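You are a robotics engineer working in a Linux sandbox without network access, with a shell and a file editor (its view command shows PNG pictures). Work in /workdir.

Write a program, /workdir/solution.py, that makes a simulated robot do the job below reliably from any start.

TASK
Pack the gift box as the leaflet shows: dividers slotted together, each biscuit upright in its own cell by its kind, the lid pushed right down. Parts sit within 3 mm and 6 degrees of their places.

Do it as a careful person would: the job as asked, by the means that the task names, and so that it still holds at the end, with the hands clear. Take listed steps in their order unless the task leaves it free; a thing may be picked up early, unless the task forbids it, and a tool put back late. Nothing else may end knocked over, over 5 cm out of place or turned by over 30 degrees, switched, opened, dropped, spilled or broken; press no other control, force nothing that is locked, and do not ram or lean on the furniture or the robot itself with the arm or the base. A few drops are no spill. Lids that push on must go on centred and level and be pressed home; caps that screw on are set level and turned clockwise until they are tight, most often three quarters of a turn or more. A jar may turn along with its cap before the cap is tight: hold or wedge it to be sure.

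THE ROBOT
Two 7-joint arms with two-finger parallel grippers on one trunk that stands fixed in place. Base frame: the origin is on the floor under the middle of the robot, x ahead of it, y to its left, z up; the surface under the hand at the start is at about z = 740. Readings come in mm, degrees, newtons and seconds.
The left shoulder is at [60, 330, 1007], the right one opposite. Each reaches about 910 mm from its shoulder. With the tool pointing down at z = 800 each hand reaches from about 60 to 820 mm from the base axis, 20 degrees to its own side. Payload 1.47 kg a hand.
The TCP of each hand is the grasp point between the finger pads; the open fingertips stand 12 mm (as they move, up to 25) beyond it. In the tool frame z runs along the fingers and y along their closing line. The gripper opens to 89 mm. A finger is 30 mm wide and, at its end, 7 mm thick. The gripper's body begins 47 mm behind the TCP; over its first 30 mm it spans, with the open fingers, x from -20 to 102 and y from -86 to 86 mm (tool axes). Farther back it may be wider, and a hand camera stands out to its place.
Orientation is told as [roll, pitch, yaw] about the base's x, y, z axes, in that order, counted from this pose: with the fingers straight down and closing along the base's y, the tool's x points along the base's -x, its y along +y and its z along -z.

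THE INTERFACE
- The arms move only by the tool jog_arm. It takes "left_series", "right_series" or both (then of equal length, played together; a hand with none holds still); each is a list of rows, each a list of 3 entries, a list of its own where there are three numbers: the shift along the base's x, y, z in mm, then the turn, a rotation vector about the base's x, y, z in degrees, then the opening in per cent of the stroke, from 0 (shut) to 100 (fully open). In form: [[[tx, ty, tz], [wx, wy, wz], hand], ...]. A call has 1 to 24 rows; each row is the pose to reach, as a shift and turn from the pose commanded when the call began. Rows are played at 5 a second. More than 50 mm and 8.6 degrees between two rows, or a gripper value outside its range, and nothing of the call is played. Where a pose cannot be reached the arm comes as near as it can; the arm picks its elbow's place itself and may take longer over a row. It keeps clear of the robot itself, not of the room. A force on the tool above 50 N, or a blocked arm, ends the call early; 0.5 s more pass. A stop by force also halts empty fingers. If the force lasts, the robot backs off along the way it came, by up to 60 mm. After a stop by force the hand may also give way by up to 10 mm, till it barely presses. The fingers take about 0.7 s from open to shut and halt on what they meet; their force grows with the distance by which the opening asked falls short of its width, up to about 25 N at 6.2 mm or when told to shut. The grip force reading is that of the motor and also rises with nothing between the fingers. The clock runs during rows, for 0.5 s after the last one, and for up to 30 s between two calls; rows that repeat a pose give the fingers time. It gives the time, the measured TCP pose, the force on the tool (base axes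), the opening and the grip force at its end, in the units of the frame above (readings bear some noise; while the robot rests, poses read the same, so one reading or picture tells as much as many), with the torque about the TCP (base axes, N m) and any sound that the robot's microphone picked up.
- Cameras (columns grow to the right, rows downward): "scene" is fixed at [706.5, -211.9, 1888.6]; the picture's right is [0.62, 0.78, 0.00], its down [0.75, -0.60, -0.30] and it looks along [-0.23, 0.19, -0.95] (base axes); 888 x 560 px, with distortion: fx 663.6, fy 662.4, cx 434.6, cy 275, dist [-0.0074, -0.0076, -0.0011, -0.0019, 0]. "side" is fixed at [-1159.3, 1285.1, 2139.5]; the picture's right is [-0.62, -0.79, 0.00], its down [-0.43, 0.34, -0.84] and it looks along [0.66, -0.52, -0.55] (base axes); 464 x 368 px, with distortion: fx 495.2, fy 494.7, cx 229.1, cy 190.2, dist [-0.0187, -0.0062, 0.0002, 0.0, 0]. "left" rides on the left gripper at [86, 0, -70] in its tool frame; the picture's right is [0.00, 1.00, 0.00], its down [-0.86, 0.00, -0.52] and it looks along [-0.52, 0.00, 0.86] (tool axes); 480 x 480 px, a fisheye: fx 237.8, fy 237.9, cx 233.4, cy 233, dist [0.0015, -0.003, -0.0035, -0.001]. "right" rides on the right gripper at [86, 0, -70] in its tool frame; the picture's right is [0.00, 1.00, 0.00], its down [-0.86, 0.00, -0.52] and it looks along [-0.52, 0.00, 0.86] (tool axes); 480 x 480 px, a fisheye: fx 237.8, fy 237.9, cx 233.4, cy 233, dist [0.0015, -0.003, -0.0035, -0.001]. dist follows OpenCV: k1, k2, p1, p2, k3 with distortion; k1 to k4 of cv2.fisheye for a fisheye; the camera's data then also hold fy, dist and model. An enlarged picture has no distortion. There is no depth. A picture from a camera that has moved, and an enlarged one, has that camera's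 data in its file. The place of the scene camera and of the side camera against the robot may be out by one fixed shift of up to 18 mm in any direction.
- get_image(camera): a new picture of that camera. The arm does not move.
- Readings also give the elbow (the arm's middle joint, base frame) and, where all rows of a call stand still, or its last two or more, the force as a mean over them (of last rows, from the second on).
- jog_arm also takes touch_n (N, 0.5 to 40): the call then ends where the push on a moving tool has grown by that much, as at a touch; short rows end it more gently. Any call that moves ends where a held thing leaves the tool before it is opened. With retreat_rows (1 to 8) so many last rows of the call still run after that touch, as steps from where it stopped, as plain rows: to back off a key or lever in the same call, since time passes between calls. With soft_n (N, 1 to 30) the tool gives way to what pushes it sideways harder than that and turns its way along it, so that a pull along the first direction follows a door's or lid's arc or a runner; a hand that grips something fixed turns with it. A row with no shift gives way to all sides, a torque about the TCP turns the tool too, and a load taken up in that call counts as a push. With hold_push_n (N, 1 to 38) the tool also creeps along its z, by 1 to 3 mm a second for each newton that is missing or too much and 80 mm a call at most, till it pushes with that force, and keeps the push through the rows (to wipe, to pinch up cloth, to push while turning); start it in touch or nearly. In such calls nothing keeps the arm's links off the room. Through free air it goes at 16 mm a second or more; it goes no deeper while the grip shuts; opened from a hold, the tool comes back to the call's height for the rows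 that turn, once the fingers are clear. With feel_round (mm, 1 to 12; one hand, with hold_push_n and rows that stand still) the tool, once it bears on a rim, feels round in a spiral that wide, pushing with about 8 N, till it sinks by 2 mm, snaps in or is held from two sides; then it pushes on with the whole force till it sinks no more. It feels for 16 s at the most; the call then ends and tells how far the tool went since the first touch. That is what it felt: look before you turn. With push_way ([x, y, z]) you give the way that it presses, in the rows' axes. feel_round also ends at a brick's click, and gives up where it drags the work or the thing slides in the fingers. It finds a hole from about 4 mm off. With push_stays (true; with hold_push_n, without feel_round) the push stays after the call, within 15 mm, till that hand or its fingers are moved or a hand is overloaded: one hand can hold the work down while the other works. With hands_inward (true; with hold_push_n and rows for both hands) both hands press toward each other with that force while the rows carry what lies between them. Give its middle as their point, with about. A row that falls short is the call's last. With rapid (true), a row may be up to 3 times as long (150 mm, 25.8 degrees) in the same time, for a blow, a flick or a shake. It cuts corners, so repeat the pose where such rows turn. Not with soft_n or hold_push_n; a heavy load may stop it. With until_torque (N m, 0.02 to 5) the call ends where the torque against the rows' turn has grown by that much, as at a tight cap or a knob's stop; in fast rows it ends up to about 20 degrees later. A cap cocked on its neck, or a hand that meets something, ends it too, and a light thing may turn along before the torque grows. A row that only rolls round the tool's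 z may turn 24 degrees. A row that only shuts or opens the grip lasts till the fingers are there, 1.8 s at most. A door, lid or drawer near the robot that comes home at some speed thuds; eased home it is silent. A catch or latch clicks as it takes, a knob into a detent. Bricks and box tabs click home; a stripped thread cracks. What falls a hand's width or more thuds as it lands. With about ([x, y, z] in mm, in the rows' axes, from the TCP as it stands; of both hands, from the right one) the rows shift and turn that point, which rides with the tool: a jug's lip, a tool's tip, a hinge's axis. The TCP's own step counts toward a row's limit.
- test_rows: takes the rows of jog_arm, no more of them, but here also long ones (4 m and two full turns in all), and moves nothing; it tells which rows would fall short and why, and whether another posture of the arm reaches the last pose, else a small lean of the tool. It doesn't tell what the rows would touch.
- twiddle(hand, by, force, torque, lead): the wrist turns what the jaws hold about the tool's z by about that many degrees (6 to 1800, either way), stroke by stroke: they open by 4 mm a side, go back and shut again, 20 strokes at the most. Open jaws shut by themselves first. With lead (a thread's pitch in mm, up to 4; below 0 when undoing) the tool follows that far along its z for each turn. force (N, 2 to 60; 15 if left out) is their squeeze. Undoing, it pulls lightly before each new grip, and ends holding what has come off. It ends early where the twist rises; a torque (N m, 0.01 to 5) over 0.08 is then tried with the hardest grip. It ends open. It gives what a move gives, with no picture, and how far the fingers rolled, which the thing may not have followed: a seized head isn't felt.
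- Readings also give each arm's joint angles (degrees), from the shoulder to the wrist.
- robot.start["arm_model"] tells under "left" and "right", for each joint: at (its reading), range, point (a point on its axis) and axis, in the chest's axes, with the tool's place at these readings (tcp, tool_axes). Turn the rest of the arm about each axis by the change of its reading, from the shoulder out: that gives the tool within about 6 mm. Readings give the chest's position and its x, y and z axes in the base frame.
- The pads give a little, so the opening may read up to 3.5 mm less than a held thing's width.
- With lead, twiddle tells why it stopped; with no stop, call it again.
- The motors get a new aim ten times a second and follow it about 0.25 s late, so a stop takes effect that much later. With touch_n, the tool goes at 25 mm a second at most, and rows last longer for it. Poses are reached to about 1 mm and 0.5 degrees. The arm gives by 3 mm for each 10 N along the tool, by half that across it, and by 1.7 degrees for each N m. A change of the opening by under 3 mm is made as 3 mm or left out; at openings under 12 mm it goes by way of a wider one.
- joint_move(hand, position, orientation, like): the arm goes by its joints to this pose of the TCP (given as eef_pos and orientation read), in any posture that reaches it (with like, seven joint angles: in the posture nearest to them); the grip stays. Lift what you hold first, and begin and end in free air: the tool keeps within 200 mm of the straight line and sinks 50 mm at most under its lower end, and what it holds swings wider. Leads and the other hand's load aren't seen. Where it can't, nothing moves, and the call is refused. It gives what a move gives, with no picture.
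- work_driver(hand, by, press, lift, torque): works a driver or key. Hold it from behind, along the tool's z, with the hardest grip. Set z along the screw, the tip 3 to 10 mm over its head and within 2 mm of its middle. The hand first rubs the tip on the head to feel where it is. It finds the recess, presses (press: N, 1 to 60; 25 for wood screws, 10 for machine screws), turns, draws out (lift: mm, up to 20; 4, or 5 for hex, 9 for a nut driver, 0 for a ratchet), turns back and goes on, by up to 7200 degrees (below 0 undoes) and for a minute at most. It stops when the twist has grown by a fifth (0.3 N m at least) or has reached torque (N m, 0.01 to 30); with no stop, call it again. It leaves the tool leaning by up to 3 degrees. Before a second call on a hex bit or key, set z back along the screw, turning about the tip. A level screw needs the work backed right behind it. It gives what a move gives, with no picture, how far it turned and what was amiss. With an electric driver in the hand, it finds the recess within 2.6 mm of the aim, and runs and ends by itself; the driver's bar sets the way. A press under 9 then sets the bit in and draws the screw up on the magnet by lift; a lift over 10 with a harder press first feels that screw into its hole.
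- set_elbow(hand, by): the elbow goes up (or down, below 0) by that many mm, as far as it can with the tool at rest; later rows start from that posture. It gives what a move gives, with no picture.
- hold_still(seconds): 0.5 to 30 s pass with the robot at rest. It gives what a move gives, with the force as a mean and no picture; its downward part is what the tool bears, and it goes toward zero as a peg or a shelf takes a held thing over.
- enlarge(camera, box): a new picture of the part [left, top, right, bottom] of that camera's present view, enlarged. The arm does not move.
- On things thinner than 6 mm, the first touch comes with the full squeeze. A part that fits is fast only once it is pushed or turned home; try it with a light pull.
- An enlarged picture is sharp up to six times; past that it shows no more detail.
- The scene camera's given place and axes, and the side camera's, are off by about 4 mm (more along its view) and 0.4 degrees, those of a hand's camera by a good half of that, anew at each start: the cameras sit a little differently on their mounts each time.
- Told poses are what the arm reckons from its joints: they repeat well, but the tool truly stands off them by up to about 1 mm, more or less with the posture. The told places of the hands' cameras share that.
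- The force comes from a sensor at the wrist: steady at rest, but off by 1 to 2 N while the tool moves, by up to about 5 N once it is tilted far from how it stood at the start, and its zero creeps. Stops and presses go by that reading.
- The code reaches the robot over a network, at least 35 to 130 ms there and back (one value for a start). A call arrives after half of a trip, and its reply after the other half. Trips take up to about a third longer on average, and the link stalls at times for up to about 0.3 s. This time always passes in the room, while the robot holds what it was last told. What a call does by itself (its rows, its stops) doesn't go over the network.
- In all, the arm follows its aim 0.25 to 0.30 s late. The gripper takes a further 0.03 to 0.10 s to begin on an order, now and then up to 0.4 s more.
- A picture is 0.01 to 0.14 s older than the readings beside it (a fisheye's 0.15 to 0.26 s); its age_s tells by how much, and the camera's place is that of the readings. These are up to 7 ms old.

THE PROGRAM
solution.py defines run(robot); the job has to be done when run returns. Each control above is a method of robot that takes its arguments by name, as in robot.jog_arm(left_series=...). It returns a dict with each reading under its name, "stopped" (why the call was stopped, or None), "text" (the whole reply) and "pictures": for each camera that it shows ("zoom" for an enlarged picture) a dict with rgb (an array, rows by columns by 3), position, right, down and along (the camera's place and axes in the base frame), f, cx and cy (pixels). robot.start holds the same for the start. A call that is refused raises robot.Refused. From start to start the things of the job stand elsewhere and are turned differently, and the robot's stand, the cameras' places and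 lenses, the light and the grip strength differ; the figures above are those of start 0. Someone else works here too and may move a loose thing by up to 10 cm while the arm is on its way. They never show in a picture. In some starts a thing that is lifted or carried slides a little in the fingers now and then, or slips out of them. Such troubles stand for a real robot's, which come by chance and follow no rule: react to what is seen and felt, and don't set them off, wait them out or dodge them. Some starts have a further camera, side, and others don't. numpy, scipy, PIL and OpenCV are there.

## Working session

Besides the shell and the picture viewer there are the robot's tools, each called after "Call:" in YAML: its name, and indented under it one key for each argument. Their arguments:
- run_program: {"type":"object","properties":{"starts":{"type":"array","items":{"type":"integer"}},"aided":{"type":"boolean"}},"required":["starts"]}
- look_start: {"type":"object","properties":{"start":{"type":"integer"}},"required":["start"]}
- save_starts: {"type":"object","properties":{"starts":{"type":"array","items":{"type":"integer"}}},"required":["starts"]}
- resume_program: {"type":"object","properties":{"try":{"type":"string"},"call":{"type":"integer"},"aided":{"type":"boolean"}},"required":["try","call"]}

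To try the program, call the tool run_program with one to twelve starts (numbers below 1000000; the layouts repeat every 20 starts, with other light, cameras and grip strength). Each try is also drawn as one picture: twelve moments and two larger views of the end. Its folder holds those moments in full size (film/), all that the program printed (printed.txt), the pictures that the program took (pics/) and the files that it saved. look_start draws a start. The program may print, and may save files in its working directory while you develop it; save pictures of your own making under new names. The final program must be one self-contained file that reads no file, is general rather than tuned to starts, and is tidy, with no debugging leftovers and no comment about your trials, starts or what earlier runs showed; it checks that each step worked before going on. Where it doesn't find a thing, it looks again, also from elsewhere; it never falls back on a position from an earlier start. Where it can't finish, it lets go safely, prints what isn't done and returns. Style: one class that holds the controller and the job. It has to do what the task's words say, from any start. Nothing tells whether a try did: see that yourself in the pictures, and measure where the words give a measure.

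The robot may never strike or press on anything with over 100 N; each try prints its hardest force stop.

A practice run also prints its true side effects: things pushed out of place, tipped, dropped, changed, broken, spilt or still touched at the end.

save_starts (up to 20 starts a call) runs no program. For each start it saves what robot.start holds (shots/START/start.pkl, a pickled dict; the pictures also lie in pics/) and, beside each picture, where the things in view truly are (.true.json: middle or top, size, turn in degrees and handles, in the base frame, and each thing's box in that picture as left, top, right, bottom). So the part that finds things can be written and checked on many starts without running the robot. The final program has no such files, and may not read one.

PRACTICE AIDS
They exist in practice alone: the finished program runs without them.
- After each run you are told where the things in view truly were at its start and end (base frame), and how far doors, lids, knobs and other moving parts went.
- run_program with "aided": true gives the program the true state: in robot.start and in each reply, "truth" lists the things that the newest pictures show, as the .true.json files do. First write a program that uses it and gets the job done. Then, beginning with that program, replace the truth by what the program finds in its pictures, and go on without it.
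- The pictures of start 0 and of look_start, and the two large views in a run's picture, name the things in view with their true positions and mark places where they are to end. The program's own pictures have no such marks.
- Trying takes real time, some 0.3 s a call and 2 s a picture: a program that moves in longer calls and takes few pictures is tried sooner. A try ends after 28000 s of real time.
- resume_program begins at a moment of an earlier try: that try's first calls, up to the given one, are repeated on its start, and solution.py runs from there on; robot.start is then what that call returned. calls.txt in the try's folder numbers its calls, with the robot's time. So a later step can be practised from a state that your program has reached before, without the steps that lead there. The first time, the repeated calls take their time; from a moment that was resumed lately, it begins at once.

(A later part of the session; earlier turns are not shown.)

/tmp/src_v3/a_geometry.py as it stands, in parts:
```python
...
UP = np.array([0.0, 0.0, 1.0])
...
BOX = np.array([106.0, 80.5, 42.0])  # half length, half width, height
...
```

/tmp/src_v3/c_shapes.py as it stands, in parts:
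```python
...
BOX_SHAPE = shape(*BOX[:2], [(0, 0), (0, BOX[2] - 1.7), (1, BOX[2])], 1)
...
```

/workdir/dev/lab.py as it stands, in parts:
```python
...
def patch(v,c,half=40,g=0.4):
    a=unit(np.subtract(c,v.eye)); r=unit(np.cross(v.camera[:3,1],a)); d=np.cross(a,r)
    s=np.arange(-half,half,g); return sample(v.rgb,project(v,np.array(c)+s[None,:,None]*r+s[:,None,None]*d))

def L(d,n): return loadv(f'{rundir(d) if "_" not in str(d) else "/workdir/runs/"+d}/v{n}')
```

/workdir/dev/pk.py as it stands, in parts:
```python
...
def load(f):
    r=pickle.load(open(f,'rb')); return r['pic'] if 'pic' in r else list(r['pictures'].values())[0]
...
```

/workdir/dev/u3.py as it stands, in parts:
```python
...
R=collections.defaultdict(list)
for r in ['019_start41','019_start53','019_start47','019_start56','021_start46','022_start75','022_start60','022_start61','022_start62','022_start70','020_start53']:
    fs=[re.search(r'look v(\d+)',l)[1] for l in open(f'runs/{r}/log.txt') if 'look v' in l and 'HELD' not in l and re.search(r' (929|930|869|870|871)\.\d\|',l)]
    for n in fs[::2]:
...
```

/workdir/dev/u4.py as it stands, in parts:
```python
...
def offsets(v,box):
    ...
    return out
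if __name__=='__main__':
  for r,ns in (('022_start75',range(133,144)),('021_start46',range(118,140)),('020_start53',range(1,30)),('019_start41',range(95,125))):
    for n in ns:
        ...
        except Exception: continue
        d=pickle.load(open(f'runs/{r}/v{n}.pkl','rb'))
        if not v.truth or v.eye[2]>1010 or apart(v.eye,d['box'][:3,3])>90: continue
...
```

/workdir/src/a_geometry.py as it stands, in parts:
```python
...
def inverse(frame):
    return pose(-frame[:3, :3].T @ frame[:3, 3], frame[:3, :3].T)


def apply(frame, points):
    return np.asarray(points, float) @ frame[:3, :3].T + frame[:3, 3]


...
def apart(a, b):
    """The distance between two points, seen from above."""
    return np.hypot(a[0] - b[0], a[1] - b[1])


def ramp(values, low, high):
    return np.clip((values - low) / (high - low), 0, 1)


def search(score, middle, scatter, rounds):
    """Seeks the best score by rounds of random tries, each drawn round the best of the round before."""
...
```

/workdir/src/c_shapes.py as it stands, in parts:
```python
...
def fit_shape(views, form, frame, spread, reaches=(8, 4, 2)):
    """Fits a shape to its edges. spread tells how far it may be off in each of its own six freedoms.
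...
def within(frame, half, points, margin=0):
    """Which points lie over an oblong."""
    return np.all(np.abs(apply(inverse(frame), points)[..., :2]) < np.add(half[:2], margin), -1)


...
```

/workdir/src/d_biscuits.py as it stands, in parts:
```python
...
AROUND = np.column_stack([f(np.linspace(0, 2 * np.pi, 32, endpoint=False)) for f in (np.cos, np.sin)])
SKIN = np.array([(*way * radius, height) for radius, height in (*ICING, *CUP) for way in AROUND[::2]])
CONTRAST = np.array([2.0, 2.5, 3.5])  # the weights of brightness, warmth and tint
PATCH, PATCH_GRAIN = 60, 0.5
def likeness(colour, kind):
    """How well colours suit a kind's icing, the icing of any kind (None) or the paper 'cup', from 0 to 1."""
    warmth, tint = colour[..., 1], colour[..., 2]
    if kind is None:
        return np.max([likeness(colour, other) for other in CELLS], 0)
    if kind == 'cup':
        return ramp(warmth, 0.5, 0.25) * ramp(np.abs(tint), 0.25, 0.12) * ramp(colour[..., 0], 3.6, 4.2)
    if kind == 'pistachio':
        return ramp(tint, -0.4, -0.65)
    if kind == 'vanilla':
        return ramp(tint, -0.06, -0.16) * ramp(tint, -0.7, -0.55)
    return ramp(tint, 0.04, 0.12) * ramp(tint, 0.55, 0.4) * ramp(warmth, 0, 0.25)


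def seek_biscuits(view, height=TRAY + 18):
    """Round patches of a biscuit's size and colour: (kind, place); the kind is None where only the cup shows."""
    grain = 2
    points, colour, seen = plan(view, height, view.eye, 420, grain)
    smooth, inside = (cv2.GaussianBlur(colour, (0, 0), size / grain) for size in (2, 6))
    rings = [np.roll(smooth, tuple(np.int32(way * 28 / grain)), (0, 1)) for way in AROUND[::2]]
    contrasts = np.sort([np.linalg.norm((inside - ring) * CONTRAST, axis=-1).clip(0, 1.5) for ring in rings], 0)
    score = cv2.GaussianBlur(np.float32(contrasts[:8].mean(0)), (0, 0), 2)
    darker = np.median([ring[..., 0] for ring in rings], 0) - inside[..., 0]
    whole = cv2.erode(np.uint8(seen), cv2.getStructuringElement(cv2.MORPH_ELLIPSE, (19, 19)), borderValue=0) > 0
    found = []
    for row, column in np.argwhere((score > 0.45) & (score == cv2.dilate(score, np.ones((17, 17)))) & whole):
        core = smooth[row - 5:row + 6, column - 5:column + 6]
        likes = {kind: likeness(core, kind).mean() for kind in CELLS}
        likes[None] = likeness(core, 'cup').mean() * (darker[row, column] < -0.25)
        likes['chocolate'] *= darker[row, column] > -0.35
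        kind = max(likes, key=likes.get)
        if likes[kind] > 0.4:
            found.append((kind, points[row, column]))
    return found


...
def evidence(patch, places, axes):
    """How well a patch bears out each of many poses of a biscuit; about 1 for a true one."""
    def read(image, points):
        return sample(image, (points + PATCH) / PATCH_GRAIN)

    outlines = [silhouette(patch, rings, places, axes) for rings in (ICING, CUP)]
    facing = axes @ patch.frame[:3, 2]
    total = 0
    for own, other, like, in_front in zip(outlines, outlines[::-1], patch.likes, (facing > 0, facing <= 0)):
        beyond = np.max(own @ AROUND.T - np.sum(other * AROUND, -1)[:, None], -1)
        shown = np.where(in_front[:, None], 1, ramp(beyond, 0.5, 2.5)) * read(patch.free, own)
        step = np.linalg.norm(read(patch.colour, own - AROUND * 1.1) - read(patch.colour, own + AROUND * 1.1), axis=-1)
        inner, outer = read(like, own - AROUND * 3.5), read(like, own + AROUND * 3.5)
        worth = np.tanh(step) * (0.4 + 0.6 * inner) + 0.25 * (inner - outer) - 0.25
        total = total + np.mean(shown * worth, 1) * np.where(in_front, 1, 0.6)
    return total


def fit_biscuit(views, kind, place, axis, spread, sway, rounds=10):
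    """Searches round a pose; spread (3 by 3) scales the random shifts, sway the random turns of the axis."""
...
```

View /workdir/v/m.png

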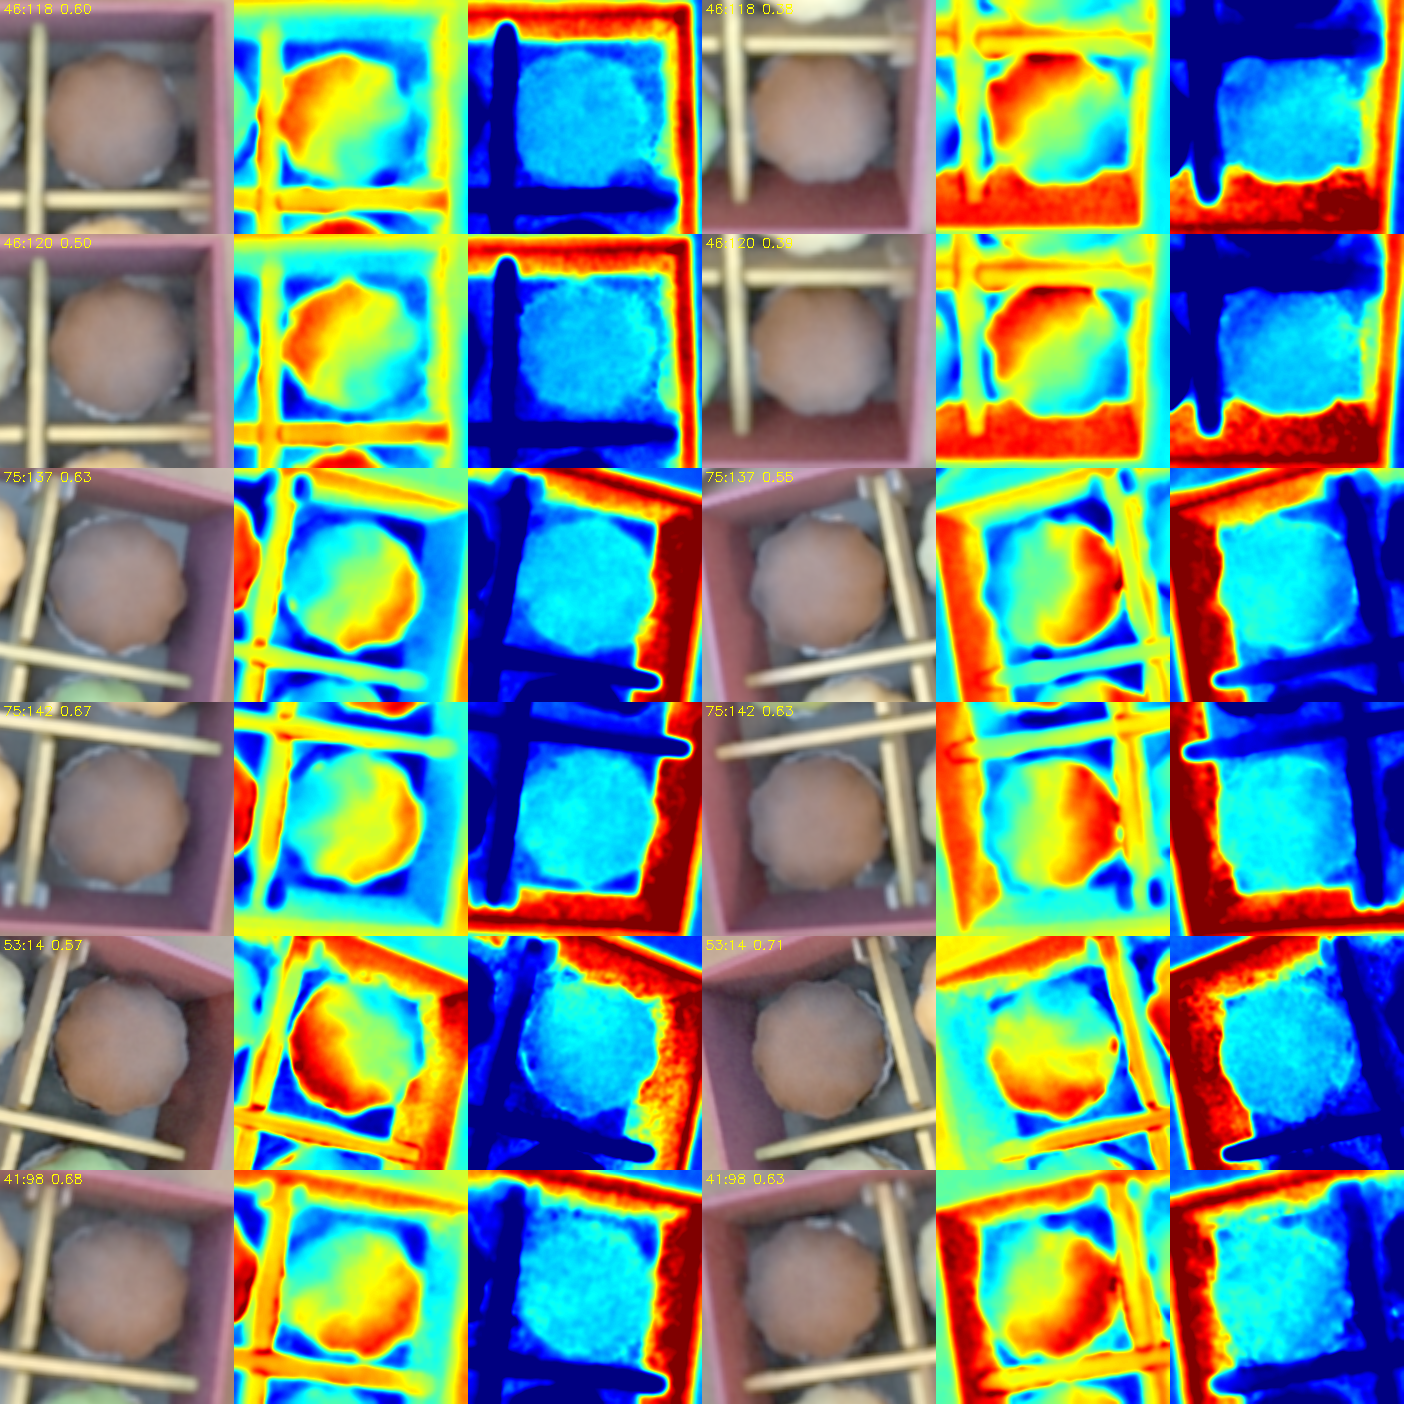

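```bash
cd /workdir; cat > dev/u6.py <<'E'
exec(open('/workdir/dev/u4.py').read().replace("__main__","x"))
import re,os
if not os.path.exists('/tmp/seatcases.pkl'):
    C=[]
    for r in ['019_start41','019_start53','019_start47','019_start56','021_start46','022_start75','022_start60','022_start61','020_start53','022_start70']:
        fs=[re.search(r'look v(\d+)',l)[1] for l in open(f'runs/{r}/log.txt') if 'look v' in l and 'HELD' not in l and re.search(r' (929|930|869|870|871)\.\d\|',l)]
        for n in fs:
            v=L(r,n); d=pickle.load(open(f'runs/{r}/v{n}.pkl','rb'))
            if not v.truth or d['box'] is None or apart(v.eye,d['box'][:3,3])>90: continue
            if sum(within(d['box'],BOX,t['centre']) for t in v.truth if 'divider' in t['name'])<5: continue
            box=fit_shape([v],BOX_SHAPE,d['box'],(10,10,0,0,0,5))
            if box is None: continue
            for (k,c),e in offsets(v,box).items():
                t=min([t for t in v.truth if 'bisc' in t['name']],key=lambda t:apart(t['centre'],apply(box,(*c,0))))
                if t['tilt']>5 or not t['name'].startswith(k) or (r[-2:]=='60' and int(n)>85) or (r[-2:]=='46' and int(n)>127): continue
                if v.eye[2]>960 or abs(apply(inverse(box),v.eye)[0]-c[0])<40: C.append((r,n,box,k,c,e,v.eye[2]<960))
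    pickle.dump(C,open('/tmp/seatcases.pkl','wb'))
C=pickle.load(open('/tmp/seatcases.pkl','rb'))
C=[c for c in C if c[6]]+[c for c in C if not c[6] and c[3]=='chocolate'][::3]
V={}
for c in C: V[c[:2]]=V.get(c[:2]) or L(*c[:2])
src=open('src/d_biscuits.py').read()
def test(name,*subs):
    s=src
    for a,b in subs:
        assert a in s,a
        s=s.replace(a,b)
    exec(s,globals()); E={}
    for r,n,box,k,c,e,close in C:
        b=fit_biscuit([V[r,n]],k,apply(box,(*c,20)),UP,np.diag([2.5,2.5,0]),0,6); m=apply(inverse(box),b.place)[:2]-c
        E.setdefault((k[0],int(close)),[]).append((np.hypot(*(m-e)),b.score))
    print(name.ljust(12),' | '.join('%s%d n%d rms %.2f max %.1f smin %.2f'%(*k,len(a),np.sqrt(np.mean(np.square(a)[:,0])),np.max(a,0)[0],np.min(a,0)[1]) for k,a in sorted(E.items())))
W=('ramp(warmth, 0, 0.25)','ramp(warmth, -0.3, 0)')
S=('AROUND * 1.1) - read(patch.colour, own + AROUND * 1.1','AROUND * 1.6) - read(patch.colour, own + AROUND * 1.6')
T=('np.array([2.0, 2.5, 3.5])','np.array([1.5, 1.5, 5])')
I=('AROUND * 3.5), read(like, own + AROUND * 3.5','AROUND * 2), read(like, own + AROUND * 2')
test('base'); test('warm',W); test('warm+step',W,S); test('warm+tint',W,T); test('warm+in',W,I); test('all',W,S,T,I)
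E
python3 dev/u6.py
```

```text
base         c0 n45 rms 1.43 max 4.0 smin 0.31 | c1 n19 rms 1.14 max 2.0 smin 0.36 | p1 n20 rms 0.73 max 1.3 smin 0.90 | v1 n17 rms 0.99 max 1.9 smin 0.67
warm         c0 n45 rms 1.52 max 4.1 smin 0.50 | c1 n19 rms 1.45 max 2.2 smin 0.56 | p1 n20 rms 0.73 max 1.3 smin 0.90 | v1 n17 rms 0.99 max 1.9 smin 0.67
warm+step    c0 n45 rms 1.59 max 4.4 smin 0.59 | c1 n19 rms 1.42 max 2.1 smin 0.63 | p1 n20 rms 0.71 max 1.2 smin 0.97 | v1 n17 rms 1.01 max 1.8 smin 0.77
warm+tint    c0 n45 rms 1.66 max 4.3 smin 0.46 | c1 n19 rms 1.44 max 2.3 smin 0.48 | p1 n20 rms 0.71 max 1.3 smin 0.91 | v1 n17 rms 1.05 max 1.9 smin 0.60
warm+in      c0 n45 rms 1.54 max 3.6 smin 0.48 | c1 n19 rms 1.10 max 1.5 smin 0.50 | p1 n20 rms 0.66 max 1.3 smin 0.84 | v1 n17 rms 1.13 max 2.0 smin 0.67
all          c0 n45 rms 1.67 max 3.8 smin 0.50 | c1 n19 rms 1.24 max 2.4 smin 0.52 | p1 n20 rms 0.66 max 1.3 smin 0.91 | v1 n17 rms 1.19 max 2.0 smin 0.71
```

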